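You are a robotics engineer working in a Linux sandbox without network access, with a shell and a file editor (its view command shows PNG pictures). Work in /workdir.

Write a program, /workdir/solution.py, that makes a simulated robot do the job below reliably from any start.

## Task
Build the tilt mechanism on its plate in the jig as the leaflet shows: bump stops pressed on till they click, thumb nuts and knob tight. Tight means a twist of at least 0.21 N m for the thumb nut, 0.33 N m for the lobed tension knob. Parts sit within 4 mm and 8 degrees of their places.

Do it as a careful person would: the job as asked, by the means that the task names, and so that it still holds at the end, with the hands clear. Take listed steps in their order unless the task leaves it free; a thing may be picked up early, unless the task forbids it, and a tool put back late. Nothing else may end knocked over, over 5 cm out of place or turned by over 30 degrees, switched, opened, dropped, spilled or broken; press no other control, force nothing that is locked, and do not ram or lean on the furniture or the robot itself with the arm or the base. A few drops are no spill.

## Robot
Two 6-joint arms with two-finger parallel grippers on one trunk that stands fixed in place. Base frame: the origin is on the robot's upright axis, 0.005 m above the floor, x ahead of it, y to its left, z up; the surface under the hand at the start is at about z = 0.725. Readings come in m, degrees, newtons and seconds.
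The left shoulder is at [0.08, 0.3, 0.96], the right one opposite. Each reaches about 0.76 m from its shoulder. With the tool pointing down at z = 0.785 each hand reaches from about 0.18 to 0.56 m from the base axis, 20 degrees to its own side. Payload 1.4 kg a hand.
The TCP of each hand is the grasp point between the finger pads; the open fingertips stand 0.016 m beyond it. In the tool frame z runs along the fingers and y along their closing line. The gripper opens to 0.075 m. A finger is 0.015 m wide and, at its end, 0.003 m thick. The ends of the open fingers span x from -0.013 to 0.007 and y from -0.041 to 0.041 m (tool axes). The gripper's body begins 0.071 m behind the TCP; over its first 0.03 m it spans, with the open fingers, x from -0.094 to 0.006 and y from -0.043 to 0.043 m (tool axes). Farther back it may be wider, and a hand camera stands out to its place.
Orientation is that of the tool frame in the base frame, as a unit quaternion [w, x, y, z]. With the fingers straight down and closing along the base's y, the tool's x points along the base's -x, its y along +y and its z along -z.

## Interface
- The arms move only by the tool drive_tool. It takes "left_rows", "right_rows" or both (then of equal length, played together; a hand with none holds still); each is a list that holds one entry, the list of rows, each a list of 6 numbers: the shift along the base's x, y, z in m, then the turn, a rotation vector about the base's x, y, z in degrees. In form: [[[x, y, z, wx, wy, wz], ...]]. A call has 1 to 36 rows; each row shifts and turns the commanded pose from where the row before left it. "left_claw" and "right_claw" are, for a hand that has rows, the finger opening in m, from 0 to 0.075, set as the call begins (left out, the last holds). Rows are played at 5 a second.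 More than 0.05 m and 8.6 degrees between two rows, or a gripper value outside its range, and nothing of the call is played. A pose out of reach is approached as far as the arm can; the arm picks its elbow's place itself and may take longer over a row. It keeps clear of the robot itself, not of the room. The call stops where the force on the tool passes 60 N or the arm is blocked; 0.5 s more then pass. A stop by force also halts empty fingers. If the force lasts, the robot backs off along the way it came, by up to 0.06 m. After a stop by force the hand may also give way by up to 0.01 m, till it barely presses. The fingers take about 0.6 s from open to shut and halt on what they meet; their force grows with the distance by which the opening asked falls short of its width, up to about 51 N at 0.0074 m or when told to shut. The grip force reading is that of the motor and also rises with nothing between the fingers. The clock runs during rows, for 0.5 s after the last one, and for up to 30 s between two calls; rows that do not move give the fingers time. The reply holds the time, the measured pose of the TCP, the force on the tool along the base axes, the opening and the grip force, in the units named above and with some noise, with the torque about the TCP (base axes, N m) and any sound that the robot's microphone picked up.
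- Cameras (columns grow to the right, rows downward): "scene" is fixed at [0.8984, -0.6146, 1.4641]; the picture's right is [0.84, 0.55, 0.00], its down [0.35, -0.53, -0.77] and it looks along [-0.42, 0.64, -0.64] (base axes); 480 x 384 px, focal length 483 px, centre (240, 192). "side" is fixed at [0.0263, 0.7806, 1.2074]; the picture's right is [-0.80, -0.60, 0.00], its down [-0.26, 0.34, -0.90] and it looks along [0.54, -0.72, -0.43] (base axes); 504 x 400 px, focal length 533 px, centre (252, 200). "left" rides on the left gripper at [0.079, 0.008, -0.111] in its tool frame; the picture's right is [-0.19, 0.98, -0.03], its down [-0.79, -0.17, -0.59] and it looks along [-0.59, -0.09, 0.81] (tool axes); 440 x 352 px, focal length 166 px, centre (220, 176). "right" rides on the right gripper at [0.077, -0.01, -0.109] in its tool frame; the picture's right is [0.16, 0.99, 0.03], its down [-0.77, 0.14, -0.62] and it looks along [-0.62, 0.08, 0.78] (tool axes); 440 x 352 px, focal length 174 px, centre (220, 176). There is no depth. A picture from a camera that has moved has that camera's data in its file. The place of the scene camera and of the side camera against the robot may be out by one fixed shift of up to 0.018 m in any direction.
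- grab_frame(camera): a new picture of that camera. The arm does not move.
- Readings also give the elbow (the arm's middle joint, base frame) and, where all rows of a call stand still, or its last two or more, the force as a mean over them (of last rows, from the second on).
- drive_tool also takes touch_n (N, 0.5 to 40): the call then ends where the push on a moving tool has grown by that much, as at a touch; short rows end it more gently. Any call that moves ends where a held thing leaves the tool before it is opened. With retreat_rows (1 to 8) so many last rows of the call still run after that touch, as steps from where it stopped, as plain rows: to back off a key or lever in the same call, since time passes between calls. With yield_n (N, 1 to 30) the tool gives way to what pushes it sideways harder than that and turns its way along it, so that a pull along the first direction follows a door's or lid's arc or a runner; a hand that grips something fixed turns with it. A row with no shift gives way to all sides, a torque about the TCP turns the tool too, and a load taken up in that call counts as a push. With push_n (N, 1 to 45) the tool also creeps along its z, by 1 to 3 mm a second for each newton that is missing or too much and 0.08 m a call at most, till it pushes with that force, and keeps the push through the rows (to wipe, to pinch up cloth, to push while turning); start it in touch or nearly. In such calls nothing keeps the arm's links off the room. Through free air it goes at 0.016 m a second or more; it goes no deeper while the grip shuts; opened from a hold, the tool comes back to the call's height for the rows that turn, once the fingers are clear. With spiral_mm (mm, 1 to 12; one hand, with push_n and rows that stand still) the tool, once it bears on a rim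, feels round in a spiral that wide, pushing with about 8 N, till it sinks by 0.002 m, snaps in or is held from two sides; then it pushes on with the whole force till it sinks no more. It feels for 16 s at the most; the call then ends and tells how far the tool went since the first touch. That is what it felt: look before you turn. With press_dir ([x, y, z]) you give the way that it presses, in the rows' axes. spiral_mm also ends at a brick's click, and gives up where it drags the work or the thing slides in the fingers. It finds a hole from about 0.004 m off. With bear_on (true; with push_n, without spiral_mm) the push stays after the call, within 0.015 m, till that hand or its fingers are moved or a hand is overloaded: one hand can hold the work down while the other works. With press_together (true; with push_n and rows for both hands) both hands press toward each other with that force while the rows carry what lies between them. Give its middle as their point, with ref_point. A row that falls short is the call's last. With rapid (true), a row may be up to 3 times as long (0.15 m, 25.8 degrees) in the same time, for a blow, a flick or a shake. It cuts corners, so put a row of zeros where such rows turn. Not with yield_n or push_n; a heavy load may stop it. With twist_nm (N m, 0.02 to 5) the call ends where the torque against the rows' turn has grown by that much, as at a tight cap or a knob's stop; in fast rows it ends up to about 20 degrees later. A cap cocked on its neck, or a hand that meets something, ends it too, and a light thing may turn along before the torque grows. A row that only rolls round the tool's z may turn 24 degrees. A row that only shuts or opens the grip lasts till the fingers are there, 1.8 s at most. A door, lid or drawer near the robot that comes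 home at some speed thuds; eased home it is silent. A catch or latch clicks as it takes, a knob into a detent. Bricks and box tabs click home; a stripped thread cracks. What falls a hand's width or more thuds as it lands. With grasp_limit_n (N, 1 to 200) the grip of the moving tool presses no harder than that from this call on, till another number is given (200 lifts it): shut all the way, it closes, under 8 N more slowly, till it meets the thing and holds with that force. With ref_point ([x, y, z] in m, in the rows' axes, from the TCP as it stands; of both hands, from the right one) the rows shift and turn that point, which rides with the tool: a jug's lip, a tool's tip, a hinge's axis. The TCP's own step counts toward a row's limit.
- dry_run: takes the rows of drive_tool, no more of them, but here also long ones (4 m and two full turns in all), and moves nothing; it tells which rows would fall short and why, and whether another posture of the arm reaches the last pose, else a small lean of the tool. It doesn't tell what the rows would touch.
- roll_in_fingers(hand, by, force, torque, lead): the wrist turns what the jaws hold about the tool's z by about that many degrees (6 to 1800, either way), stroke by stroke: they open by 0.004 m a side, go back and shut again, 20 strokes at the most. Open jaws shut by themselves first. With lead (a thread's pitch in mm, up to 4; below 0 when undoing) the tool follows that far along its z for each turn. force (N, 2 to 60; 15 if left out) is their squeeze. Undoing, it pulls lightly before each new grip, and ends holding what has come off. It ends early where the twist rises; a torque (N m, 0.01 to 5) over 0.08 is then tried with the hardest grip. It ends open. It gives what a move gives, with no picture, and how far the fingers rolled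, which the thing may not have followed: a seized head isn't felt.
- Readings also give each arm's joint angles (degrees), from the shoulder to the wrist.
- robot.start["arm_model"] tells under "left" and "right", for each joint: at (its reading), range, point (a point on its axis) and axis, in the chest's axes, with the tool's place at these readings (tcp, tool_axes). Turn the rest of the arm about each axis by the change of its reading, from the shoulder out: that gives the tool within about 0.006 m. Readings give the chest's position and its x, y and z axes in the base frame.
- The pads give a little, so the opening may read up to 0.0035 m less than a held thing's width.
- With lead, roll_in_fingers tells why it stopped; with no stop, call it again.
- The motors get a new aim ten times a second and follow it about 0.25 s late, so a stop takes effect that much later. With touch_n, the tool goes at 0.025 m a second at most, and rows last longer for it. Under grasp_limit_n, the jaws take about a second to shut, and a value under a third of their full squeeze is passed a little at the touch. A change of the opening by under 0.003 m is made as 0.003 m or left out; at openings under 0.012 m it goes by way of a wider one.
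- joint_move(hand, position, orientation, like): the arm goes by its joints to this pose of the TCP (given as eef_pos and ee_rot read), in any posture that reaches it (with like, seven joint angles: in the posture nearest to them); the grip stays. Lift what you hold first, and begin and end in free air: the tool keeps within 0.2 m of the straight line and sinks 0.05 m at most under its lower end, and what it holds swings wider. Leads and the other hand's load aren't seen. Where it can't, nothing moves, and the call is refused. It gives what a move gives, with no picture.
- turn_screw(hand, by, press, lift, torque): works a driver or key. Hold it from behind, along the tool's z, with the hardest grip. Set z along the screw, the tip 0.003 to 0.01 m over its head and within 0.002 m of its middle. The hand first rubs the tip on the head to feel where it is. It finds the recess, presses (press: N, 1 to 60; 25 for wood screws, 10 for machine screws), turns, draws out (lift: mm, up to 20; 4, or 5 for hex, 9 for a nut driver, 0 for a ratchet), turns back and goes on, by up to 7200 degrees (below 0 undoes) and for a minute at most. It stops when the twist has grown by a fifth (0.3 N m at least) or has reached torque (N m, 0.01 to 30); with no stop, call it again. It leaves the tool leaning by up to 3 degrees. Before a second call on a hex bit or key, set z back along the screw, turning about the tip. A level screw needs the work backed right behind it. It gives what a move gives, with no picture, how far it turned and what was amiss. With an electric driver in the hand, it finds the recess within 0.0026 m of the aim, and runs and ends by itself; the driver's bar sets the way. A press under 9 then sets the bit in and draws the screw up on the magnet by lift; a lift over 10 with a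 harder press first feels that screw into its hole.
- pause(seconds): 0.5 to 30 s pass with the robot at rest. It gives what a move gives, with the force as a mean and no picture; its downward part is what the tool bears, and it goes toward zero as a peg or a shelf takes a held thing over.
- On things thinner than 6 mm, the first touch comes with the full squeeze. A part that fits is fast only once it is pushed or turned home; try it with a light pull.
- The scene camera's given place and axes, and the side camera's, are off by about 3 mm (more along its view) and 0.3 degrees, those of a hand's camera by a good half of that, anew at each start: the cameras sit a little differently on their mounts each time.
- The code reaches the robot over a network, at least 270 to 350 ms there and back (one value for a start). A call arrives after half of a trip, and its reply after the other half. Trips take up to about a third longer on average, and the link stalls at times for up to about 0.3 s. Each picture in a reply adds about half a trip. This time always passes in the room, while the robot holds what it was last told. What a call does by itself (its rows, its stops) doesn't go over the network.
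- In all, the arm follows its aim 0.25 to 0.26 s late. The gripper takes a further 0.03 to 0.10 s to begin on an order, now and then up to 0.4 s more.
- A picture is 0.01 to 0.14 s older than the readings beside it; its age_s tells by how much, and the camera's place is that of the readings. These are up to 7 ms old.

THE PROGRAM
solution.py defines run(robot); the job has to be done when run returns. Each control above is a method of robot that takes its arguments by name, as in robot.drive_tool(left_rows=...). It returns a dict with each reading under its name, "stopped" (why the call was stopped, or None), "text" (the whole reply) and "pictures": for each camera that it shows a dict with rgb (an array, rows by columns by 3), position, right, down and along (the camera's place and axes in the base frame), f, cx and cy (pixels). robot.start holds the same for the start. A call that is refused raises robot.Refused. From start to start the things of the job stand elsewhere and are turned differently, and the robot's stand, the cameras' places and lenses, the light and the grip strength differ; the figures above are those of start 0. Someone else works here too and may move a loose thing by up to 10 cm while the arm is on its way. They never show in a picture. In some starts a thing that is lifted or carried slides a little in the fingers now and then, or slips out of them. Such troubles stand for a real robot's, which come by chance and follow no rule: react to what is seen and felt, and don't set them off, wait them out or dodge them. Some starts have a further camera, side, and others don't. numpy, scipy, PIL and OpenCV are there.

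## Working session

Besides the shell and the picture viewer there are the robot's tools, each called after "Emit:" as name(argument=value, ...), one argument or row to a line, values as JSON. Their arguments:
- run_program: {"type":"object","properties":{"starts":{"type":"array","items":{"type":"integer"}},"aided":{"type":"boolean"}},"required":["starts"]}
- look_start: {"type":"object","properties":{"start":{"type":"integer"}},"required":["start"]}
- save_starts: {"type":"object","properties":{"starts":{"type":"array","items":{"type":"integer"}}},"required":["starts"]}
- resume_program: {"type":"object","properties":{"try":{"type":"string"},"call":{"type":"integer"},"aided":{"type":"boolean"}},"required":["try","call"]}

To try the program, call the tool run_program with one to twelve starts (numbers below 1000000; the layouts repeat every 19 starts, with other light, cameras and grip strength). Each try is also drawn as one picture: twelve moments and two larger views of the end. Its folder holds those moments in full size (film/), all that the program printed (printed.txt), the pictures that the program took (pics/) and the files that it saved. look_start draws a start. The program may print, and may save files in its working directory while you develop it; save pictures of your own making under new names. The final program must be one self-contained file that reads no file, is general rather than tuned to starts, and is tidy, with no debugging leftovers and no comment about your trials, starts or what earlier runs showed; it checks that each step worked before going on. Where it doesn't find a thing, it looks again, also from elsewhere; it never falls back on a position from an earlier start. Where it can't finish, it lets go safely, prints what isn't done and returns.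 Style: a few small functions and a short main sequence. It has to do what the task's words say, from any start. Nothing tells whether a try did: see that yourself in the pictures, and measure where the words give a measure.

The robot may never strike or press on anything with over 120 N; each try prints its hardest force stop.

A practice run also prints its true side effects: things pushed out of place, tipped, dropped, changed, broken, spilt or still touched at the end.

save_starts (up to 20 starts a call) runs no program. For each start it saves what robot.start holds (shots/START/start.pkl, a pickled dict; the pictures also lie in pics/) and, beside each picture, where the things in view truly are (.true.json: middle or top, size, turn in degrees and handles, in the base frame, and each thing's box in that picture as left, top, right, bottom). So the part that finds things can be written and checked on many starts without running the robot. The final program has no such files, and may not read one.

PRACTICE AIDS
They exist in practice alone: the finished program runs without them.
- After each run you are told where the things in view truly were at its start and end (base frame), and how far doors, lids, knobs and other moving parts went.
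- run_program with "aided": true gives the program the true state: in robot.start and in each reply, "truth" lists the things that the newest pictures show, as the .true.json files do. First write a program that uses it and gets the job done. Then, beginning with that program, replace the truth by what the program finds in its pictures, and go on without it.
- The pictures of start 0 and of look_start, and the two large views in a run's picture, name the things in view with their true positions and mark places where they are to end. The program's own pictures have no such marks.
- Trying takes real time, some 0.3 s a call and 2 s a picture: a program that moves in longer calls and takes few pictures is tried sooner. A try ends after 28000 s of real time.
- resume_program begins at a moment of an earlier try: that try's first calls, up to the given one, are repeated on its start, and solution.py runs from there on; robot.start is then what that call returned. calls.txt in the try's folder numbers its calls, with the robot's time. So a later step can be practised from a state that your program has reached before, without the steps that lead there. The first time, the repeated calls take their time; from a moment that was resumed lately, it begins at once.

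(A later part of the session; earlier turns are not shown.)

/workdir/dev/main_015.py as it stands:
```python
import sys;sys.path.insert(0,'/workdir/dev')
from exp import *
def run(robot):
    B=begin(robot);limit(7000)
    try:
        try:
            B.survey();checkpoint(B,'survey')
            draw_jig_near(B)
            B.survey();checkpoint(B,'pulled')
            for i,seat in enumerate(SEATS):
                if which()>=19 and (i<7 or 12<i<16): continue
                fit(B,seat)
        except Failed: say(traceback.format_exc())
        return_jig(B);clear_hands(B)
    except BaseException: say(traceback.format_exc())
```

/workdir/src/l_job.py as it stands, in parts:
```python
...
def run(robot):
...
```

```bash
cd /workdir
cat dev/fe.py | head -50; time timeout 560 python3 dev/fe.py '013_*' 2>&1 | tail -40 | cut -c1-220
```

```text
"finder evaluation on saved surveys: fe.py RUNGLOB"
import sys;sys.path.insert(0,'/workdir/dev')
from data import *
import h_find,i_bench,time
from multiprocessing import Pool
def surveys(run):
    V=load_views(run,lambda d:d['tag'].endswith('survey'));S=[]
    for v in V:
        if not S or v.n-S[-1][-1].n>6 or len(S[-1])>=2*len(i_bench.STATIONS): S.append([])
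        S[-1].append(v)
    balance(S[0])
    for v in V: v.hand=[w for w in S[0] if w.side==v.side][0].hand
    return S
def bench_for(V,first):
    B=object.__new__(i_bench.Bench);B.belief=Belief();B.parts=[];B.ghosts=[];B.belief.mean[:5]=first[-1].jig;B.home=B.belief.to_base(np.eye(4));B.belief.mean[:5]=V[-1].jig
    for n,p,f in getattr(V[-1],'parts',[]):
        if f: q=Part(BYNAME[n],p);q.fitted=True;B.parts.append(q)
    return B
def one(run):
    S=surveys(run);out=[]
    for V in S[:int(os.environ.get('N',2))]:
        B=bench_for(V,S[0]);T=true_parts(V) if V[0].truth else None;weak=[]
        def confirms(p): weak.append(p);return False
        B.confirms=confirms;t=time.process_time();B.search(V);o=[]
        for k in KINDS:
            got=[p for p in B.parts if p.kind is k and not p.fitted];tr=[x for x in T or [] if x['name']==k.name]
            ok=lambda p:'' if not T else '+' if any(norm(p.middle-x['mid'])<(14 if k in(LEVER,COVER) else 9) for x in tr) else '-' if len(tr)==COUNT[k] else '?'
            w=['%d%s%st%d'%(100*p.score,ok(p),str(p.middle[:2].round().astype(int).tolist()).replace(' ',''),tilt_of(p.pose)) for p in weak if p.kind is k]
            if B.missing(k) or '-' in map(ok,got) or os.environ.get('ALL'): o.append(k.name.split()[-1]+':'+','.join('%d%s'%(100*p.score,ok(p).strip('+')) for p in got)+('|%d:'%B.missing(k)+' '.join(w))*(B.missing(k)>0))
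            o+=['MISS %s%s t%d'%(k.name,x['mid'].round(),x['tilt']) for x in tr if not any(norm(p.middle-x['mid'])<(14 if k in(LEVER,COVER) else 9) for p in B.parts+weak if p.kind is k)]
        out.append('%s@%d %ds '%(run[5:],V[-1].n,time.process_time()-t)+'; '.join(o))
        pickle.dump([[(p.kind.name,p.pose,p.score) for p in L] for L in(B.parts,weak)],open(run+'/fe_%d.pkl'%V[-1].n,'wb'))
    return out
if __name__=='__main__':
    for out in Pool(2).imap(one,sorted(r for g in sys.argv[1:] for r in glob.glob('runs/'+g))): print('\n'.join(out))
013_start0@54 31s spring:|1:32[-127,48]t0 28[-8,351]t96 21[-37,353]t90; bush:|2:42[85,217]t1 30[-128,222]t0 25[216,-118]t87 24[-132,-205]t86 23[195,-174]t89; sleeve:61,60,59|1:53[9,199]t0 49[-9,345]t90 33[20,385]t91 32[1
013_start0@206 19s 
013_start10@54 26s bush:56|1:31[-137,-29]t4 25[215,201]t90 25[-132,-236]t87 24[222,-223]t90
013_start10@213 18s 
013_start18@54 24s sleeve:72,64,59|1:41[218,59]t89 39[29,-324]t90 32[23,-296]t89 32[192,-68]t91
013_start18@246 29s sleeve:71,65,64|1:39[307,-70]t0 42[171,388]t93 37[329,41]t89 35[-28,345]t89
013_start21@54 17s 
013_start21@262 41s pin:|1:42[-40,293]t0 30[-27,287]t0 29[-80,-404]t0; bush:61|1:37[116,302]t0 23[377,230]t2 25[-110,-185]t95 24[73,-411]t90
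013_start25@54 19s 
013_start25@262 20s 
013_start27@54 27s bush:52|1:40[164,291]t1
013_start27@167 21s sleeve:67,66|2:51[82,293]t0 50[166,192]t0 37[175,-386]t85 30[51,-387]t86
013_start3@54 18s 
013_start3@198 20s spring:|1:33[166,321]t0
013_start30@54 21s 
013_start30@179 29s bush:61|1:39[172,216]t0 25[46,-394]t87 25[-115,-164]t94 22[-70,-392]t87
013_start4@54 22s 
013_start4@210 21s 
013_start7@54 36s pin:|1:48[-40,296]t0 30[167,180]t1 27[214,146]t1 27[214,205]t2; sleeve:70,69|2:38[188,177]t0 37[190,-13]t0 35[221,148]t2 40[-79,-104]t93 36[166,99]t91
013_start7@245 20s 
real	4m30.466s
user	8m5.010s
sys	0m6.323s
```

Emit:
run_program(
  starts=[1,2,5,9,12,13,33,34,35,36],
  aided=true,
)

```text
start 1: the program ran to its end; ended at 1994 s after 849 calls; force stops 0; side effects: work shirt on the floor; work shirt was pushed out of place; picture: runs/015_start1/film.png
truly, at the start (base frame, m): saddle bush middle [0.549, 0.166, 0.752], turned 137.0 degrees; saddle bush middle [0.423, 0.182, 0.752], turned -71.0 degrees; pivot pin middle [0.481, 0.292, 0.759], turned 94.0 degrees; small spring middle [0.567, 0.196, 0.749], turned -120.0 degrees; height lever rod middle [0.541, 0.35, 0.759], turned -86.0 degrees; spacer sleeve middle [0.492, 0.203, 0.756], turned -3.0 degrees; spacer sleeve middle [0.5, 0.159, 0.756], turned -175.0 degrees; spacer sleeve middle [0.692, 0.024, 0.756], turned -56.0 degrees; spacer sleeve middle [0.704, -0.084, 0.756], turned -104.0 degrees; mechanism cover middle [0.552, -0.248, 0.767], turned 92.0 degrees; tension spring middle [0.649, 0.051, 0.76], turned -95.0 degrees; thrust disc middle [0.635, -0.196, 0.751], turned -86.0 degrees; bump stop middle [0.647, 0.311, 0.749], turned -69.0 degrees; bump stop middle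 [0.54, 0.266, 0.749], turned -106.0 degrees; thumb nut middle [0.438, -0.177, 0.748], turned 10.0 degrees; thumb nut middle [0.46, -0.147, 0.748], turned 126.0 degrees
truly, at the end (base frame, m): saddle bush middle [0.342, 0.597, 0.752], turned 135.0 degrees; saddle bush middle [0.214, 0.621, 0.752], turned -74.0 degrees; pivot pin middle [0.28, 0.726, 0.759], turned 91.0 degrees; small spring middle [0.361, 0.626, 0.749], turned -123.0 degrees; height lever rod middle [0.342, 0.782, 0.759], turned -89.0 degrees; spacer sleeve middle [0.286, 0.638, 0.756], turned -6.0 degrees; spacer sleeve middle [0.291, 0.593, 0.756], turned -178.0 degrees; spacer sleeve middle [0.477, 0.448, 0.756], turned -59.0 degrees; spacer sleeve middle [0.484, 0.34, 0.756], turned -106.0 degrees; mechanism cover middle [0.324, 0.183, 0.767], turned 89.0 degrees; tension spring middle [0.436, 0.477, 0.76], turned -98.0 degrees; thrust disc middle [0.409, 0.232, 0.751], turned -89.0 degrees; bump stop middle [0.251, 0.107, 0.751], turned -163.0 degrees; bump stop middle [0.351, 0.318, 0.751], turned 26.0 degrees; thumb nut middle [0.214, 0.26, 0.748], turned 7.0 degrees; thumb nut middle [0.237, 0.289, 0.748], turned 123.0 degrees

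start 2: the program ran to its end; ended at 2761 s after 1055 calls; force stops 0; side effects: none; picture: runs/015_start2/film.png
truly, at the start (base frame, m): saddle bush middle [0.415, -0.102, 0.761], turned -108.0 degrees; saddle bush middle [0.594, 0.381, 0.761], turned 106.0 degrees; pivot pin middle [0.441, 0.36, 0.769], turned 95.0 degrees; small spring middle [0.492, 0.25, 0.758], turned -90.0 degrees; height lever rod middle [0.503, 0.424, 0.769], turned -85.0 degrees; spacer sleeve middle [0.642, 0.345, 0.765], turned 101.0 degrees; spacer sleeve middle [0.436, 0.218, 0.765], turned -143.0 degrees; spacer sleeve middle [0.621, 0.255, 0.765], turned 67.0 degrees; spacer sleeve middle [0.639, 0.065, 0.765], turned -145.0 degrees; mechanism cover middle [0.527, -0.216, 0.777], turned 89.0 degrees; tension spring middle [0.645, 0.002, 0.77], turned -180.0 degrees; thrust disc middle [0.617, -0.153, 0.76], turned -85.0 degrees; bump stop middle [0.398, 0.038, 0.758], turned 98.0 degrees; bump stop middle [0.441, 0.271, 0.758], turned 25.0 degrees; thumb nut middle [0.625, -0.244, 0.757], turned -23.0 degrees; thumb nut middle [0.396, -0.154, 0.745], turned 55.0 degrees
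truly, at the end (base frame, m): saddle bush middle [0.517, 0.076, 0.765], turned -88.0 degrees; saddle bush middle [0.458, 0.075, 0.765], turned -88.0 degrees; pivot pin middle [0.489, 0.076, 0.769], turned 91.0 degrees; height lever rod middle [0.534, 0.117, 0.771], turned -89.0 degrees; spacer sleeve middle [0.513, 0.159, 0.769], turned -65.0 degrees; spacer sleeve middle [0.517, -0.007, 0.769], turned 3.0 degrees; spacer sleeve middle [0.458, 0.158, 0.769], turned 78.0 degrees; spacer sleeve middle [0.462, -0.008, 0.769], turned 140.0 degrees; mechanism cover middle [0.487, 0.076, 0.799], turned -89.0 degrees; tension spring middle [0.488, 0.041, 0.808], turned -164.0 degrees; thrust disc middle [0.488, 0.04, 0.831], turned 122.0 degrees; bump stop middle [0.518, 0.041, 0.765], turned 118.0 degrees; thumb nut middle [0.518, -0.007, 0.794], turned 109.0 degrees; thumb nut middle [0.458, 0.158, 0.794], turned 28.0 degrees; thumb nut middle [0.513, 0.16, 0.794], turned -108.0 degrees; thumb nut middle [0.462, -0.008, 0.794], turned -80.0 degrees

start 5: the program ran to its end; ended at 4461 s after 1645 calls; force stops 0; side effects: tm knob is still touched; picture: runs/015_start5/film.png
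truly, at the start (base frame, m): saddle bush middle [0.606, 0.326, 0.753], turned 104.0 degrees; saddle bush middle [0.457, 0.221, 0.753], turned 92.0 degrees; pivot pin middle [0.448, 0.343, 0.76], turned -88.0 degrees; small spring middle [0.402, 0.261, 0.749], turned -111.0 degrees; height lever rod middle [0.513, 0.403, 0.76], turned -88.0 degrees; spacer sleeve middle [0.635, 0.316, 0.756], turned 75.0 degrees; spacer sleeve middle [0.366, 0.153, 0.745], turned 7.0 degrees; spacer sleeve middle [0.656, -0.004, 0.756], turned 110.0 degrees; spacer sleeve middle [0.566, -0.125, 0.756], turned -102.0 degrees; mechanism cover middle [0.497, -0.231, 0.768], turned 124.0 degrees; tension spring middle [0.651, -0.089, 0.761], turned -152.0 degrees; thrust disc middle [0.6, -0.18, 0.752], turned -88.0 degrees; bump stop middle [0.399, 0.214, 0.75], turned 174.0 degrees; bump stop middle [0.392, 0.178, 0.75], turned -128.0 degrees; thumb nut middle [0.387, 0.094, 0.748], turned 57.0 degrees; thumb nut middle [0.372, -0.166, 0.736], turned 87.0 degrees
truly, at the end (base frame, m): saddle bush middle [0.375, 0.005, 0.758], turned 88.0 degrees; saddle bush middle [0.435, 0.004, 0.758], turned 88.0 degrees; pivot pin middle [0.407, 0.005, 0.762], turned -91.0 degrees; small spring middle [0.407, 0.033, 0.753], turned -113.0 degrees; height lever rod middle [0.455, 0.043, 0.763], turned -92.0 degrees; spacer sleeve middle [0.436, 0.087, 0.76], turned -125.0 degrees; spacer sleeve middle [0.381, 0.09, 0.76], turned 86.0 degrees; spacer sleeve middle [0.43, -0.08, 0.76], turned 148.0 degrees; spacer sleeve middle [0.374, -0.078, 0.76], turned -1.0 degrees; mechanism cover middle [0.405, 0.005, 0.79], turned -92.0 degrees; tension spring middle [0.403, -0.03, 0.799], turned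 66.0 degrees; thrust disc middle [0.404, -0.031, 0.823], turned 120.0 degrees; bump stop middle [0.374, -0.03, 0.756], turned -80.0 degrees; bump stop middle [0.434, -0.032, 0.756], turned -69.0 degrees; thumb nut middle [0.436, 0.087, 0.786], turned -175.0 degrees; thumb nut middle [0.38, 0.089, 0.786], turned 117.0 degrees

start 9: the program ran to its end; ended at 2058 s after 997 calls; force stops 0; side effects: none; picture: runs/015_start9/film.png
truly, at the start (base frame, m): saddle bush middle [0.396, -0.041, 0.746], turned -54.0 degrees; saddle bush middle [0.505, 0.116, 0.757], turned -83.0 degrees; pivot pin middle [0.468, 0.236, 0.764], turned -86.0 degrees; small spring middle [0.414, 0.147, 0.754], turned -17.0 degrees; height lever rod middle [0.526, 0.294, 0.764], turned -86.0 degrees; spacer sleeve middle [0.593, 0.25, 0.761], turned 2.0 degrees; spacer sleeve middle [0.647, 0.262, 0.761], turned 169.0 degrees; spacer sleeve middle [0.719, -0.082, 0.742], turned -86.0 degrees; spacer sleeve middle [0.659, 0.157, 0.761], turned -41.0 degrees; mechanism cover middle [0.528, -0.285, 0.772], turned 100.0 degrees; tension spring middle [0.68, -0.017, 0.765], turned -156.0 degrees; thrust disc middle [0.626, -0.245, 0.756], turned -86.0 degrees; bump stop middle [0.503, 0.158, 0.754], turned 160.0 degrees; bump stop middle [0.557, 0.243, 0.754], turned 129.0 degrees; thumb nut middle [0.389, 0.02, 0.742], turned -5.0 degrees; thumb nut middle [0.405, -0.172, 0.742], turned -144.0 degrees
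truly, at the end (base frame, m): saddle bush middle [0.48, -0.035, 0.761], turned -83.0 degrees; saddle bush middle [0.535, -0.027, 0.761], turned -83.0 degrees; pivot pin middle [0.509, -0.031, 0.765], turned -82.0 degrees; small spring middle [0.505, -0.005, 0.758], turned 79.0 degrees; height lever rod middle [0.548, 0.012, 0.766], turned -83.0 degrees; spacer sleeve middle [0.543, -0.105, 0.765], turned 139.0 degrees; spacer sleeve middle [0.472, 0.043, 0.765], turned 142.0 degrees; spacer sleeve middle [0.719, -0.082, 0.742], turned -86.0 degrees; spacer sleeve middle [0.492, -0.111, 0.765], turned 95.0 degrees; mechanism cover middle [0.521, -0.285, 0.772], turned 103.0 degrees; tension spring middle [0.661, -0.01, 0.765], turned -154.0 degrees; thrust disc middle [0.617, -0.24, 0.756], turned -83.0 degrees; bump stop middle [0.539, -0.06, 0.76], turned 152.0 degrees; bump stop middle [0.484, -0.067, 0.76], turned 165.0 degrees; thumb nut middle [0.422, -0.062, 0.753], turned 93.0 degrees; thumb nut middle [0.453, -0.326, 0.753], turned -127.0 degrees

start 12: the program ran to its end; ended at 3317 s after 1249 calls; force stops 0; side effects: none; picture: runs/015_start12/film.png
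truly, at the start (base frame, m): saddle bush middle [0.481, 0.204, 0.748], turned 101.0 degrees; saddle bush middle [0.396, 0.119, 0.736], turned -146.0 degrees; pivot pin middle [0.462, 0.317, 0.755], turned -84.0 degrees; small spring middle [0.402, 0.213, 0.744], turned -131.0 degrees; height lever rod middle [0.518, 0.377, 0.755], turned -84.0 degrees; spacer sleeve middle [0.621, 0.312, 0.751], turned -128.0 degrees; spacer sleeve middle [0.672, 0.341, 0.74], turned -3.0 degrees; spacer sleeve middle [0.618, 0.151, 0.751], turned 89.0 degrees; spacer sleeve middle [0.615, 0.243, 0.751], turned 60.0 degrees; mechanism cover middle [0.566, -0.211, 0.762], turned -89.0 degrees; tension spring middle [0.665, 0.153, 0.756], turned 0.0 degrees; thrust disc middle [0.635, -0.159, 0.747], turned -84.0 degrees; bump stop middle [0.482, 0.274, 0.745], turned 142.0 degrees; bump stop middle [0.428, 0.191, 0.745], turned 80.0 degrees; thumb nut middle [0.402, -0.018, 0.732], turned 4.0 degrees; thumb nut middle [0.394, 0.049, 0.732], turned 53.0 degrees
truly, at the end (base frame, m): saddle bush middle [0.535, 0.051, 0.753], turned 95.0 degrees; saddle bush middle [0.48, 0.046, 0.753], turned 95.0 degrees; pivot pin middle [0.509, 0.049, 0.757], turned -85.0 degrees; small spring middle [0.506, 0.075, 0.748], turned -134.0 degrees; height lever rod middle [0.551, 0.089, 0.757], turned -86.0 degrees; spacer sleeve middle [0.476, 0.124, 0.755], turned 79.0 degrees; spacer sleeve middle [0.527, 0.128, 0.755], turned -26.0 degrees; spacer sleeve middle [0.488, -0.031, 0.755], turned -94.0 degrees; spacer sleeve middle [0.54, -0.027, 0.755], turned 162.0 degrees; mechanism cover middle [0.508, 0.048, 0.783], turned -86.0 degrees; tension spring middle [0.51, 0.015, 0.791], turned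 164.0 degrees; thrust disc middle [0.511, 0.015, 0.813], turned 122.0 degrees; bump stop middle [0.483, 0.013, 0.751], turned -138.0 degrees; bump stop middle [0.538, 0.018, 0.751], turned 62.0 degrees; thumb nut middle [0.527, 0.128, 0.779], turned -1.0 degrees; thumb nut middle [0.54, -0.027, 0.779], turned -15.0 degrees

start 13: the program ran to its end; ended at 3869 s after 1730 calls; force stops 0; side effects: none; picture: runs/015_start13/film.png
truly, at the start (base frame, m): saddle bush middle [0.484, 0.063, 0.749], turned -3.0 degrees; saddle bush middle [0.435, 0.019, 0.749], turned 89.0 degrees; pivot pin middle [0.493, 0.195, 0.756], turned -89.0 degrees; small spring middle [0.642, 0.174, 0.745], turned 32.0 degrees; height lever rod middle [0.557, 0.252, 0.756], turned -89.0 degrees; spacer sleeve middle [0.499, 0.092, 0.753], turned -164.0 degrees; spacer sleeve middle [0.425, -0.026, 0.753], turned 52.0 degrees; spacer sleeve middle [0.704, -0.069, 0.753], turned 116.0 degrees; spacer sleeve middle [0.727, -0.125, 0.733], turned -70.0 degrees; mechanism cover middle [0.553, -0.32, 0.764], turned 98.0 degrees; tension spring middle [0.624, 0.12, 0.757], turned -122.0 degrees; thrust disc middle [0.629, -0.313, 0.748], turned -112.0 degrees; bump stop middle [0.421, 0.092, 0.746], turned -166.0 degrees; bump stop middle [0.553, 0.075, 0.746], turned -147.0 degrees; thumb nut middle [0.632, -0.404, 0.744], turned -94.0 degrees; thumb nut middle [0.449, -0.293, 0.744], turned -124.0 degrees
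truly, at the end (base frame, m): saddle bush middle [0.485, -0.085, 0.754], turned -90.0 degrees; saddle bush middle [0.543, -0.085, 0.754], turned 90.0 degrees; pivot pin middle [0.516, -0.085, 0.758], turned -89.0 degrees; height lever rod middle [0.562, -0.046, 0.758], turned -90.0 degrees; spacer sleeve middle [0.541, -0.166, 0.756], turned -11.0 degrees; spacer sleeve middle [0.488, -0.166, 0.756], turned 51.0 degrees; spacer sleeve middle [0.487, -0.004, 0.756], turned 145.0 degrees; spacer sleeve middle [0.541, -0.004, 0.756], turned -109.0 degrees; mechanism cover middle [0.514, -0.085, 0.785], turned -90.0 degrees; tension spring middle [0.515, -0.12, 0.794], turned 17.0 degrees; thrust disc middle [0.515, -0.12, 0.817], turned -110.0 degrees; bump stop middle [0.543, -0.12, 0.752], turned -120.0 degrees; bump stop middle [0.485, -0.12, 0.752], turned 122.0 degrees; thumb nut middle [0.541, -0.166, 0.781], turned -108.0 degrees; thumb nut middle [0.541, -0.004, 0.781], turned -102.0 degrees; thumb nut middle [0.487, -0.166, 0.781], turned 136.0 degrees

start 33: the program ran to its end; ended at 1410 s after 556 calls; force stops 0; side effects: none; picture: runs/015_start33/film.png
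truly, at the start (base frame, m): saddle bush middle [0.357, 0.035, 0.735], turned -44.0 degrees; saddle bush middle [0.48, 0.171, 0.747], turned -165.0 degrees; pivot pin middle [0.428, 0.254, 0.754], turned 96.0 degrees; small spring middle [0.629, 0.275, 0.743], turned -100.0 degrees; height lever rod middle [0.486, 0.316, 0.754], turned -84.0 degrees; spacer sleeve middle [0.526, 0.207, 0.75], turned 2.0 degrees; spacer sleeve middle [0.477, 0.126, 0.75], turned 151.0 degrees; spacer sleeve middle [0.616, -0.039, 0.75], turned -142.0 degrees; spacer sleeve middle [0.63, 0.153, 0.75], turned -5.0 degrees; mechanism cover middle [0.534, -0.262, 0.762], turned 94.0 degrees; tension spring middle [0.635, -0.134, 0.755], turned -50.0 degrees; thrust disc middle [0.609, -0.239, 0.746], turned -84.0 degrees; bump stop middle [0.348, 0.137, 0.734], turned -165.0 degrees; bump stop middle [0.421, 0.109, 0.744], turned -19.0 degrees; thumb nut middle [0.369, -0.076, 0.731], turned -103.0 degrees; thumb nut middle [0.393, -0.109, 0.742], turned 179.0 degrees
truly, at the end (base frame, m): saddle bush middle [0.404, -0.339, 0.747], turned 159.0 degrees; saddle bush middle [0.468, 0.169, 0.746], turned -168.0 degrees; pivot pin middle [0.42, 0.254, 0.754], turned 93.0 degrees; small spring middle [0.622, 0.265, 0.743], turned -103.0 degrees; height lever rod middle [0.482, 0.314, 0.754], turned -87.0 degrees; spacer sleeve middle [0.443, 0.055, 0.754], turned 57.0 degrees; spacer sleeve middle [0.508, -0.103, 0.754], turned -32.0 degrees; spacer sleeve middle [0.454, -0.106, 0.754], turned 63.0 degrees; spacer sleeve middle [0.497, 0.059, 0.754], turned 146.0 degrees; mechanism cover middle [0.476, -0.024, 0.783], turned -87.0 degrees; tension spring middle [0.479, -0.059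, 0.791], turned -50.0 degrees; thrust disc middle [0.478, -0.058, 0.815], turned 110.0 degrees; bump stop middle [0.37, 0.193, 0.746], turned -143.0 degrees; bump stop middle [0.374, 0.12, 0.746], turned -114.0 degrees; thumb nut middle [0.498, 0.058, 0.779], turned -130.0 degrees; thumb nut middle [0.366, -0.106, 0.742], turned 176.0 degrees

start 34: the program ran to its end; ended at 1374 s after 557 calls; force stops 0; side effects: none; picture: runs/015_start34/film.png
truly, at the start (base frame, m): saddle bush middle [0.616, 0.308, 0.743], turned -88.0 degrees; saddle bush middle [0.406, 0.189, 0.743], turned -101.0 degrees; pivot pin middle [0.455, 0.31, 0.75], turned 95.0 degrees; small spring middle [0.646, 0.339, 0.739], turned 148.0 degrees; height lever rod middle [0.515, 0.371, 0.75], turned -85.0 degrees; spacer sleeve middle [0.428, 0.267, 0.747], turned 47.0 degrees; spacer sleeve middle [0.562, 0.324, 0.747], turned 54.0 degrees; spacer sleeve middle [0.629, 0.207, 0.747], turned 16.0 degrees; spacer sleeve middle [0.64, 0.256, 0.747], turned -102.0 degrees; mechanism cover middle [0.539, -0.2, 0.758], turned -78.0 degrees; tension spring middle [0.647, -0.024, 0.751], turned -94.0 degrees; thrust disc middle [0.627, -0.186, 0.742], turned -85.0 degrees; bump stop middle [0.488, 0.211, 0.74], turned 134.0 degrees; bump stop middle [0.4, 0.152, 0.74], turned -64.0 degrees; thumb nut middle [0.439, -0.208, 0.738], turned 119.0 degrees; thumb nut middle [0.698, -0.263, 0.738], turned 165.0 degrees
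truly, at the end (base frame, m): saddle bush middle [0.641, 0.28, 0.743], turned -97.0 degrees; saddle bush middle [0.414, 0.196, 0.743], turned -110.0 degrees; pivot pin middle [0.483, 0.308, 0.75], turned 86.0 degrees; small spring middle [0.675, 0.305, 0.739], turned 138.0 degrees; height lever rod middle [0.551, 0.358, 0.75], turned -94.0 degrees; spacer sleeve middle [0.48, 0.108, 0.75], turned -40.0 degrees; spacer sleeve middle [0.534, 0.104, 0.75], turned 105.0 degrees; spacer sleeve middle [0.469, -0.052, 0.75], turned 140.0 degrees; spacer sleeve middle [0.522, -0.057, 0.75], turned -141.0 degrees; mechanism cover middle [0.502, 0.026, 0.779], turned -94.0 degrees; tension spring middle [0.498, -0.008, 0.788], turned 110.0 degrees; thrust disc middle [0.499, -0.008, 0.811], turned -170.0 degrees; bump stop middle [0.465, 0.189, 0.742], turned -127.0 degrees; bump stop middle [0.427, -0.34, 0.742], turned -95.0 degrees; thumb nut middle [0.534, 0.105, 0.775], turned 165.0 degrees; thumb nut middle [0.629, -0.297, 0.738], turned 156.0 degrees

start 35: the program ran to its end; ended at 1877 s after 757 calls; force stops 0; side effects: none; picture: runs/015_start35/film.png
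truly, at the start (base frame, m): saddle bush middle [0.652, 0.227, 0.749], turned -58.0 degrees; saddle bush middle [0.377, -0.067, 0.733], turned -117.0 degrees; pivot pin middle [0.474, 0.178, 0.756], turned -90.0 degrees; small spring middle [0.553, 0.143, 0.745], turned 47.0 degrees; height lever rod middle [0.537, 0.233, 0.756], turned -90.0 degrees; spacer sleeve middle [0.615, 0.135, 0.752], turned -15.0 degrees; spacer sleeve middle [0.401, 0.033, 0.752], turned -104.0 degrees; spacer sleeve middle [0.675, -0.196, 0.752], turned 38.0 degrees; spacer sleeve middle [0.706, -0.101, 0.733], turned -96.0 degrees; mechanism cover middle [0.523, -0.338, 0.764], turned 97.0 degrees; tension spring middle [0.659, -0.239, 0.757], turned 142.0 degrees; thrust disc middle [0.596, -0.32, 0.748], turned -90.0 degrees; bump stop middle [0.428, 0.053, 0.746], turned 92.0 degrees; bump stop middle [0.447, 0.14, 0.746], turned 175.0 degrees; thumb nut middle [0.385, -0.235, 0.733], turned 45.0 degrees; thumb nut middle [0.404, -0.292, 0.744], turned 157.0 degrees
truly, at the end (base frame, m): saddle bush middle [0.622, 0.238, 0.749], turned -57.0 degrees; saddle bush middle [0.432, -0.438, 0.749], turned 163.0 degrees; pivot pin middle [0.444, 0.186, 0.756], turned -89.0 degrees; small spring middle [0.525, 0.151, 0.745], turned 48.0 degrees; height lever rod middle [0.507, 0.241, 0.756], turned -89.0 degrees; spacer sleeve middle [0.512, -0.009, 0.756], turned -85.0 degrees; spacer sleeve middle [0.46, -0.01, 0.756], turned 107.0 degrees; spacer sleeve middle [0.462, -0.167, 0.756], turned -157.0 degrees; spacer sleeve middle [0.515, -0.166, 0.756], turned 116.0 degrees; mechanism cover middle [0.487, -0.088, 0.784], turned -89.0 degrees; tension spring middle [0.487, -0.122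, 0.793], turned -32.0 degrees; thrust disc middle [0.488, -0.122, 0.815], turned -28.0 degrees; bump stop middle [0.407, 0.083, 0.748], turned -156.0 degrees; bump stop middle [0.4, -0.237, 0.748], turned 123.0 degrees; thumb nut middle [0.512, -0.009, 0.78], turned -92.0 degrees; thumb nut middle [0.383, -0.286, 0.744], turned 158.0 degrees

start 36: the program ran to its end; ended at 1552 s after 647 calls; force stops 0; side effects: none; picture: runs/015_start36/film.png
truly, at the start (base frame, m): saddle bush middle [0.383, 0.07, 0.741], turned -154.0 degrees; saddle bush middle [0.428, 0.167, 0.753], turned -155.0 degrees; pivot pin middle [0.481, 0.198, 0.76], turned 87.0 degrees; small spring middle [0.645, 0.136, 0.749], turned 121.0 degrees; height lever rod middle [0.549, 0.25, 0.76], turned -93.0 degrees; spacer sleeve middle [0.668, 0.155, 0.757], turned -129.0 degrees; spacer sleeve middle [0.437, 0.081, 0.757], turned -40.0 degrees; spacer sleeve middle [0.615, -0.076, 0.757], turned 25.0 degrees; spacer sleeve middle [0.663, -0.068, 0.757], turned 179.0 degrees; mechanism cover middle [0.487, -0.357, 0.768], turned 126.0 degrees; tension spring middle [0.579, -0.275, 0.761], turned -48.0 degrees; thrust disc middle [0.58, -0.318, 0.752], turned -93.0 degrees; bump stop middle [0.561, 0.171, 0.75], turned -89.0 degrees; bump stop middle [0.672, 0.241, 0.75], turned 118.0 degrees; thumb nut middle [0.648, -0.358, 0.748], turned -17.0 degrees; thumb nut middle [0.369, -0.146, 0.737], turned 75.0 degrees
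truly, at the end (base frame, m): saddle bush middle [0.385, -0.238, 0.753], turned 152.0 degrees; saddle bush middle [0.41, 0.174, 0.753], turned -156.0 degrees; pivot pin middle [0.464, 0.204, 0.76], turned 86.0 degrees; small spring middle [0.627, 0.14, 0.749], turned 121.0 degrees; height lever rod middle [0.533, 0.255, 0.76], turned -94.0 degrees; spacer sleeve middle [0.517, 0.0, 0.76], turned -103.0 degrees; spacer sleeve middle [0.463, 0.003, 0.76], turned 155.0 degrees; spacer sleeve middle [0.453, -0.158, 0.76], turned 161.0 degrees; spacer sleeve middle [0.506, -0.161, 0.76], turned -31.0 degrees; mechanism cover middle [0.484, -0.079, 0.789], turned -94.0 degrees; tension spring middle [0.483, -0.113, 0.798], turned 108.0 degrees; thrust disc middle [0.483, -0.113, 0.821], turned -124.0 degrees; bump stop middle [0.42, 0.146, 0.752], turned -166.0 degrees; bump stop middle [0.416, 0.281, 0.752], turned 71.0 degrees; thumb nut middle [0.624, -0.354, 0.748], turned -18.0 degrees; thumb nut middle [0.517, 0.0, 0.785], turned -62.0 degrees
```

```bash
cd /workdir; dev/sm 015
```

```text
015_start1 S survey@58 a a a a a S pulled@224 [227 bump stop is not where it was] S [310 bump stop is not where it was] S [481 bump stop does not go on] [559 bump stop does not click] [562 bump stop is not where it was] S NONE [640 bump stop is not where it was] S [732 bump stop is not where it was] S [824 bump stop is not where it was] [827 bump stop is not where it was] [827 bump stop could not be fitted] | cpu 65 rss 319 |  849  1994  r cross 17r [-270.5 -469.5  201.2] err [ 1.1  0.7 -0.8 -0.1  0.2  0.2] F [-0.  1. -3.] g 

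015_start2 S survey@56 a a a a S pulled@211 s0@235 s1@261 s2@284 s3@313 s4@334 s5@356 s6@376 s7@398 s8@421 s9@442 s10@465 s11@493 a s12@592 s13@677 s14@769 s15@892 s16@914 s17@938 a s18@1035 | cpu 116 rss 318 | 1055  2761  l cross 16r [-221.6  357.8  185.4] err [-23.3  -2.3  -5.3   5.8   2.8  -1.2] F [-1. -2.  

015_start5 S survey@54 a a a a S pulled@208 s0@242 s1@273 s2@298 a s3@337 s4@358 s5@380 s6@404 s7@428 s8@464 s9@485 s10@543 s11@573 s12@647 s13@724 s14@821 s15@968 s16@997 s17@1035 a [1175 tension knob does not go on] [1304 tension knob does not go on] [1439 tension knob does not go on] [1581 tension knob does not go on] | cpu 112 rss 312 | exp.TimeUp 

015_start9 S survey@62 S a a a a a a S pulled@339 s0@371 s1@394 s2@416 s3@440 s4@464 s5@487 s6@509 s7@533 s8@556 [559 spacer sleeve lies otherwise than thought] [561 spacer sleeve lies otherwise than thought] [563 spacer sleeve lies otherwise than thought] [565 spacer sleeve lies otherwise than thought] [567 spacer sleeve lies otherwise than thought] [569 spacer sleeve lies otherwise than thought] [571 spacer sleeve is not where it was] S s9@654 S [715 spacer sleeve lies otherwise than thought] [717 spacer sleeve is not where it was] S S [841 spacer sleeve lies otherwise than thought] [843 spacer sleeve is not where it was] S S [969 spacer sleeve could not be fitted] | cpu 147 rss 351 |  997  2058  r cross 26r [-288.1 -378.2  204.7] err [-4.2 -0.2  0.4  0.   0.1  0.3] F [ 1. -1.  0.] g 

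015_start12 S survey@57 a a a a a a a S pulled@262 s0@314 s1@367 s2@417 s3@441 s4@465 s5@489 s6@510 s7@532 s8@557 s9@588 a s10@641 s11@671 s12@750 s13@833 s14@926 s15@1068 s16@1093 s17@1117 a s18@1230 | cpu 124 rss 323 | 1249  3316  l cross 19r [-230.8  435.   203. ] err [ 3.  -5.8 -1.   0.1  0.1 -0.4] F [2. 1. 0.] gap  

015_start13 S survey@62 S a a a a S pulled@272 s0@309 s1@331 s2@354 s3@376 s4@399 s5@420 s6@442 s7@465 a s8@507 s9@549 [552 spacer sleeve is not where it was] S a s10@648 s11@678 s12@750 s13@907 s14@991 s15@1125 s16@1149 s17@1194 NONE S NONE S S NONE S S NONE [1710 tension knob could not be fitted] | cpu 154 rss 343 | 1730  3869  r cross 16r [-254.7 -350.4  197.8] err [-0.8 -1.8  1.4 -0.6 -0.2 -0.2] F [ 5. -2.  2.] g 

015_start33 S survey@54 a a a a S pulled@198 s7@222 s8@245 s9@266 s10@287 s11@315 s12@407 s16@429 s17@469 s18@540 | cpu 69 rss 315 |  556  1410  l cross 16r [-169.6  480.6  197.6] err [ 1.6 -0.3  0.9 -0.3 -0.2 -0. ] F [ 2.  1. -1.] g 

015_start34 S survey@57 a a S pulled@175 s7@198 s8@222 s9@243 s10@264 s11@292 a s12@388 s16@413 s17@457 s18@533 | cpu 80 rss 321 |  557  1374  l cross 15r [-277.5  408.9  196.2] err [ 1.7 -3.5 -0.7  0.3 -0.3  0. ] F [ 1. -0. -1.] g 

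015_start35 S survey@70 S a a a a a [229 spacer sleeve lies otherwise than thought] [231 spacer sleeve is not where it was] S [290 spacer sleeve lies otherwise than thought] [292 spacer sleeve lies otherwise than thought] a S pulled@383 s7@417 s8@439 s9@460 s10@482 s11@510 s12@583 s16@625 s17@660 s18@737 | cpu 159 rss 319 |  757  1876  r cross 27r [-236.6 -352.5  202.9] err [ 3.2 -0.6  1.3 -0.1 -0.2  0.4] F [ 2. -0. -0.] g 

015_start36 S survey@57 a a a a a a S pulled@245 s7@269 a s8@316 s9@340 s10@365 s11@393 s12@461 s16@484 s17@543 s18@630 | cpu 117 rss 339 |  647  1552  r cross 17r [-214.  -382.7  196.4] err [ 3.6 -1.4 -0.3 -0.1 -0.4  0.1] F [ 2. -1.  0.] g 
```

View /workdir/runs/015_start2/film.png

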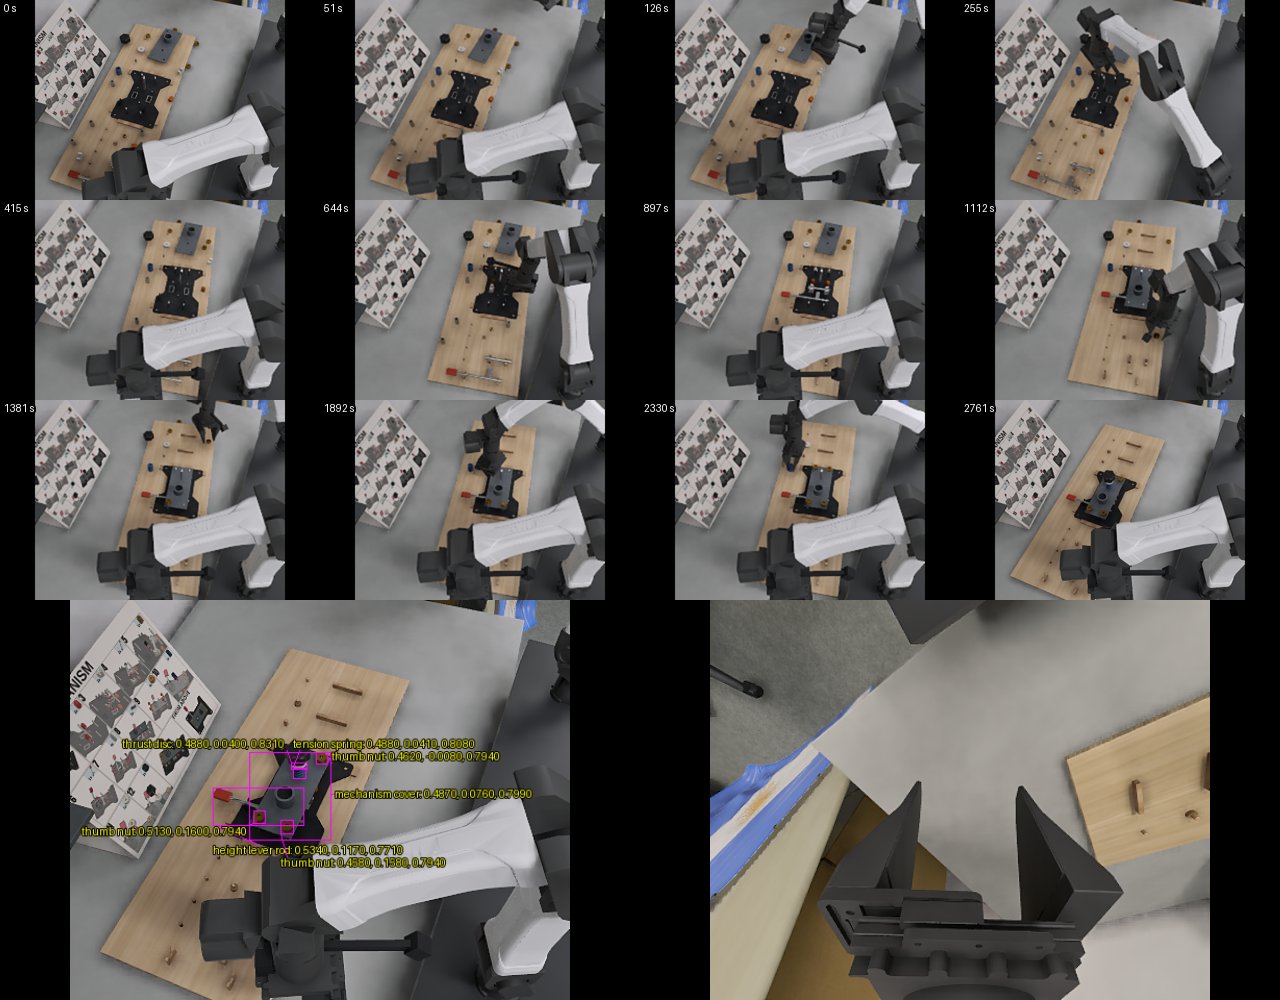

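```bash
cd /workdir
dev/lg 015_start1 140 226 | head -70
```

```text
 140 296 r glide 11r [-100.5 -0.8 43.1] err [-0.3 0 -1.6 -0.1 0.1 0] F [1 2 -0] gap 14.1 part [-88.3 -11.3 31] t90.8 
 140 296 > set_aside Way(right c3.9 w16 at[-100 -1 19] lean-40 hd-221 ->[-81 -365 1] t5)
 141 302 r glide 27r [-89.8 -370.6 34.2] err [1 -0.8 1.6 -0.1 -0.2 -0.2] F [1 0 1] gap 14.1 part [-79.7 -366.2 17.3] t4.5 
 142 302 look 226 [1.4 1.19 -0.12 0.03 0.18 0.05]
 142 302 hold moved [0.2 0 0.2 0 0 0]
 143 305 r glide 7r [-91.5 -370.5 21.7] err [-0.7 -0.7 -0.2 -0.2 0.1 -0.1] F [0 0 0] gap 14.1 part [-81.5 -366.2 4.4] t4.9 
 144 306 r go 5r [-90.4 -370 17.3] err [0.4 -0.2 1.9 -0.1 0 0] F [-1 1 2] gap 14.1 part [-80.4 -365.6 0] t4.8 
 144 306 > let_go right 16
 145 308 r go 1r [-90.3 -369.8 17.6] err [0.1 0.2 1.2 -0.1 0 0] F [0 0 -0] gap 14.1 
 146 309 r go 3r [-90.2 -370.1 17.5] err [0.2 0 1.1 -0.1 -0.2 0] F [0 0 1] gap 23.7 
 147 312 r land 9r [-89.6 -370.8 42] err [0.8 -0.7 -0.3 0 -0.2 -0.2] F [0 0 0] gap 23.7 
 148 313 r go 1r [-91.6 -368.6 54.8] err [-1.2 1.4 -2.5 0.1 0.1 0] F [-1 0 -5] gap 39.6 
 149 313 look 265 [-0.37 -0.33 -0.4 -0.03 0.08 -0.25]
 149 313 < locate (0.66 [-80.9 -366.3 0] t0.5)
 149 313 < move_part True
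 149 313 > slide_jig ([398 0 0])
 150 318 r glide 18r [-3.5 -33.6 119.2] err [-0.1 -0.1 0.2 0 0 0] F [-3 -2 1] gap 32.2 
 151 318 look 189 [0.03 0.56 -0.19 -0.06 -0.03 -0.14]
 152 322 r glide 11r [-2.1 -32.9 71] err [1.3 0.6 1.9 0 -0.1 0] F [0 0 1] gap 32.2 
 153 324 r glide 7r [-3.7 -33.8 67.6] err [-0.3 -0.3 -1.4 -0.1 0.2 0] F [2 1 -0] gap 32.2 
 154 326 r go 4r [-3.9 -34.2 67.4] err [-0.4 -0.7 -1.6 -0.2 0.2 0] F [1 1 -1] gap 7.5 
 154 326 > drag_jig Way(right c2.0 w8 at[-3 -34 69] lean28 hd24) [398 0 743.7] t0.0 0
 155 329 r go 12r [-20.6 -35 71.7] err [32.4 0.6 2.7 1.3 -5.9 -1.4] F [9 2 -4] gap 7.5 
 156 329 look 112 [-8.79 4.03 -0.07 -0.14 -0.17 -2.04]
 157 333 r go 11r [-55 -38.2 71] err [30.8 -2.2 2 1.2 -5 -2] F [9 2 -5] gap 7.5 
 158 333 look 124 [2.23 1 -0.91 -0.03 -0.08 0.16]
 159 337 r go 12r [-55.9 -34.8 70.5] err [28.6 -2.5 1.4 1.2 -4.8 -2.4] F [7 2 -5] gap 7.5 
 160 337 look 134 [-0.09 -0.01 -0.68 -0.07 -0.1 0.2]
 161 340 r go 10r [-45.9 -34.3 71] err [27 -2.6 2 0.9 -4.7 -2] F [8 1 -5] gap 7.5 
 162 340 look 135 [-1.41 1 -0.6 -0.08 -0.11 -0.38]
 163 343 r go 5r [-3 -35.2 67] err [0.5 -1.6 -2 0 -0.4 -0.7] F [-2 -1 -3] gap 7.5 
 163 343 > let_go right 24
 164 344 r go 1r [-2.2 -36.2 67] err [0.8 -1 1 -0.2 0 -0.3] F [-2 -2 2] gap 7.5 
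 165 345 r go 3r [-2.5 -35.5 66.9] err [0.5 -0.3 0.8 -0.1 0 -0.1] F [0 1 0] gap 32.0 
 166 348 r land 9r [-3.4 -34.5 91] err [-0.5 0.7 -1 0 0.1 0.4] F [-1 -1 0] gap 32.0 
 167 350 r go 1r [-3.7 -36.3 104.1] err [-0.7 -1.1 -3 -0.1 0.3 0.2] F [0 0 -2] gap 48.0 
 168 350 look 198 [-1.08 0.8 0.31 0.08 0.13 0.39]
 168 350 > survey 
 222 434 > confirms nut[-76.7 -260 6.7] t1 h-4 s0.54
 224 460 < locate (0.65 [-71.2 -263.5 10.6] t90.4)
 224 460 < confirms True
 224 460 jig [401.75 -0.15 742.77 3.85 0.94]
 224 460 found rod[27 353.8 18] t1 h-0 s1.04
 224 460 found pin[-39.6 296.5 19.8] t0 h-0 s0.58
 224 460 found cover[-1.4 -284.8 26.7] t0 h178 s0.77
 224 460 found knob[153.6 -306.8 17.3] t1 h13 s0.89
 224 460 found disc[90.6 -234 10.3] t1 h-0 s1.59
 224 460 found spring[123.2 27.4 20.2] t2 h1 s0.70
 224 460 found stop[-80.4 142.4 10.5] t0 h-7 s0.75
 224 460 found stop[-80.7 -366.5 10.9] t0 h8 s0.74
 224 460 found nut[-91.9 -170.8 6.3] t1 h2 s0.83
 224 460 found nut[-117.9 -201.9 6.2] t2 h-3 s0.82
 224 460 found nut[-91.9 -304.9 6.6] t1 h-5 s0.77
 224 460 found spring[44.6 187.5 6.8] t0 h-2 s0.53
 224 460 found bush[-109.7 182.9 11.1] t0 h15 s0.56
 224 460 found bush[24.5 156.9 11] t0 h43 s0.48
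 224 460 found sleeve[-34 201.1 15.3] t1 h3 s0.70
 224 460 found sleeve[-28.9 153.5 15.1] t1 h1 s0.65
 224 460 found sleeve[173.3 -120.6 14.2] t1 h6 s0.59
 224 460 found sleeve[167.1 -5 15] t0 h-3 s0.55
 224 460 found nut[-76.7 -260.1 10.5] t90 h149 s0.65
 224 460 > fit Seat(bump stop [30 -32 4])
 224 460 > move_part stop[-80.4 142.4 10.5] t0 h-7 s0.75 Seat(bump stop [30 -32 4])
 224 460 < plan (Way(right c0.8 w16 at[-80 142 19] lean-0 hd-204 ->[30 -32 4] t0) True)
 224 460 > take Way(right c0.8 w16 at[-80 142 19] lean-0 hd-204 ->[30 -32 4] t0) stop[-80.4 142.4 10.5] t0 h-7 s0.75
 225 467 l cross 23r [-107.6 464.9 200.7] err [1.6 -1.4 -1.5 0 -0.1 -0.5] F [0 0 -1] gap 79.7 
 226 474 r glide 34r [-36.8 87.6 106.7] err [43.5 -54.7 47.7 -8.8 -8.5 -3.4] F [8 -5 12] gap 25.0 
```

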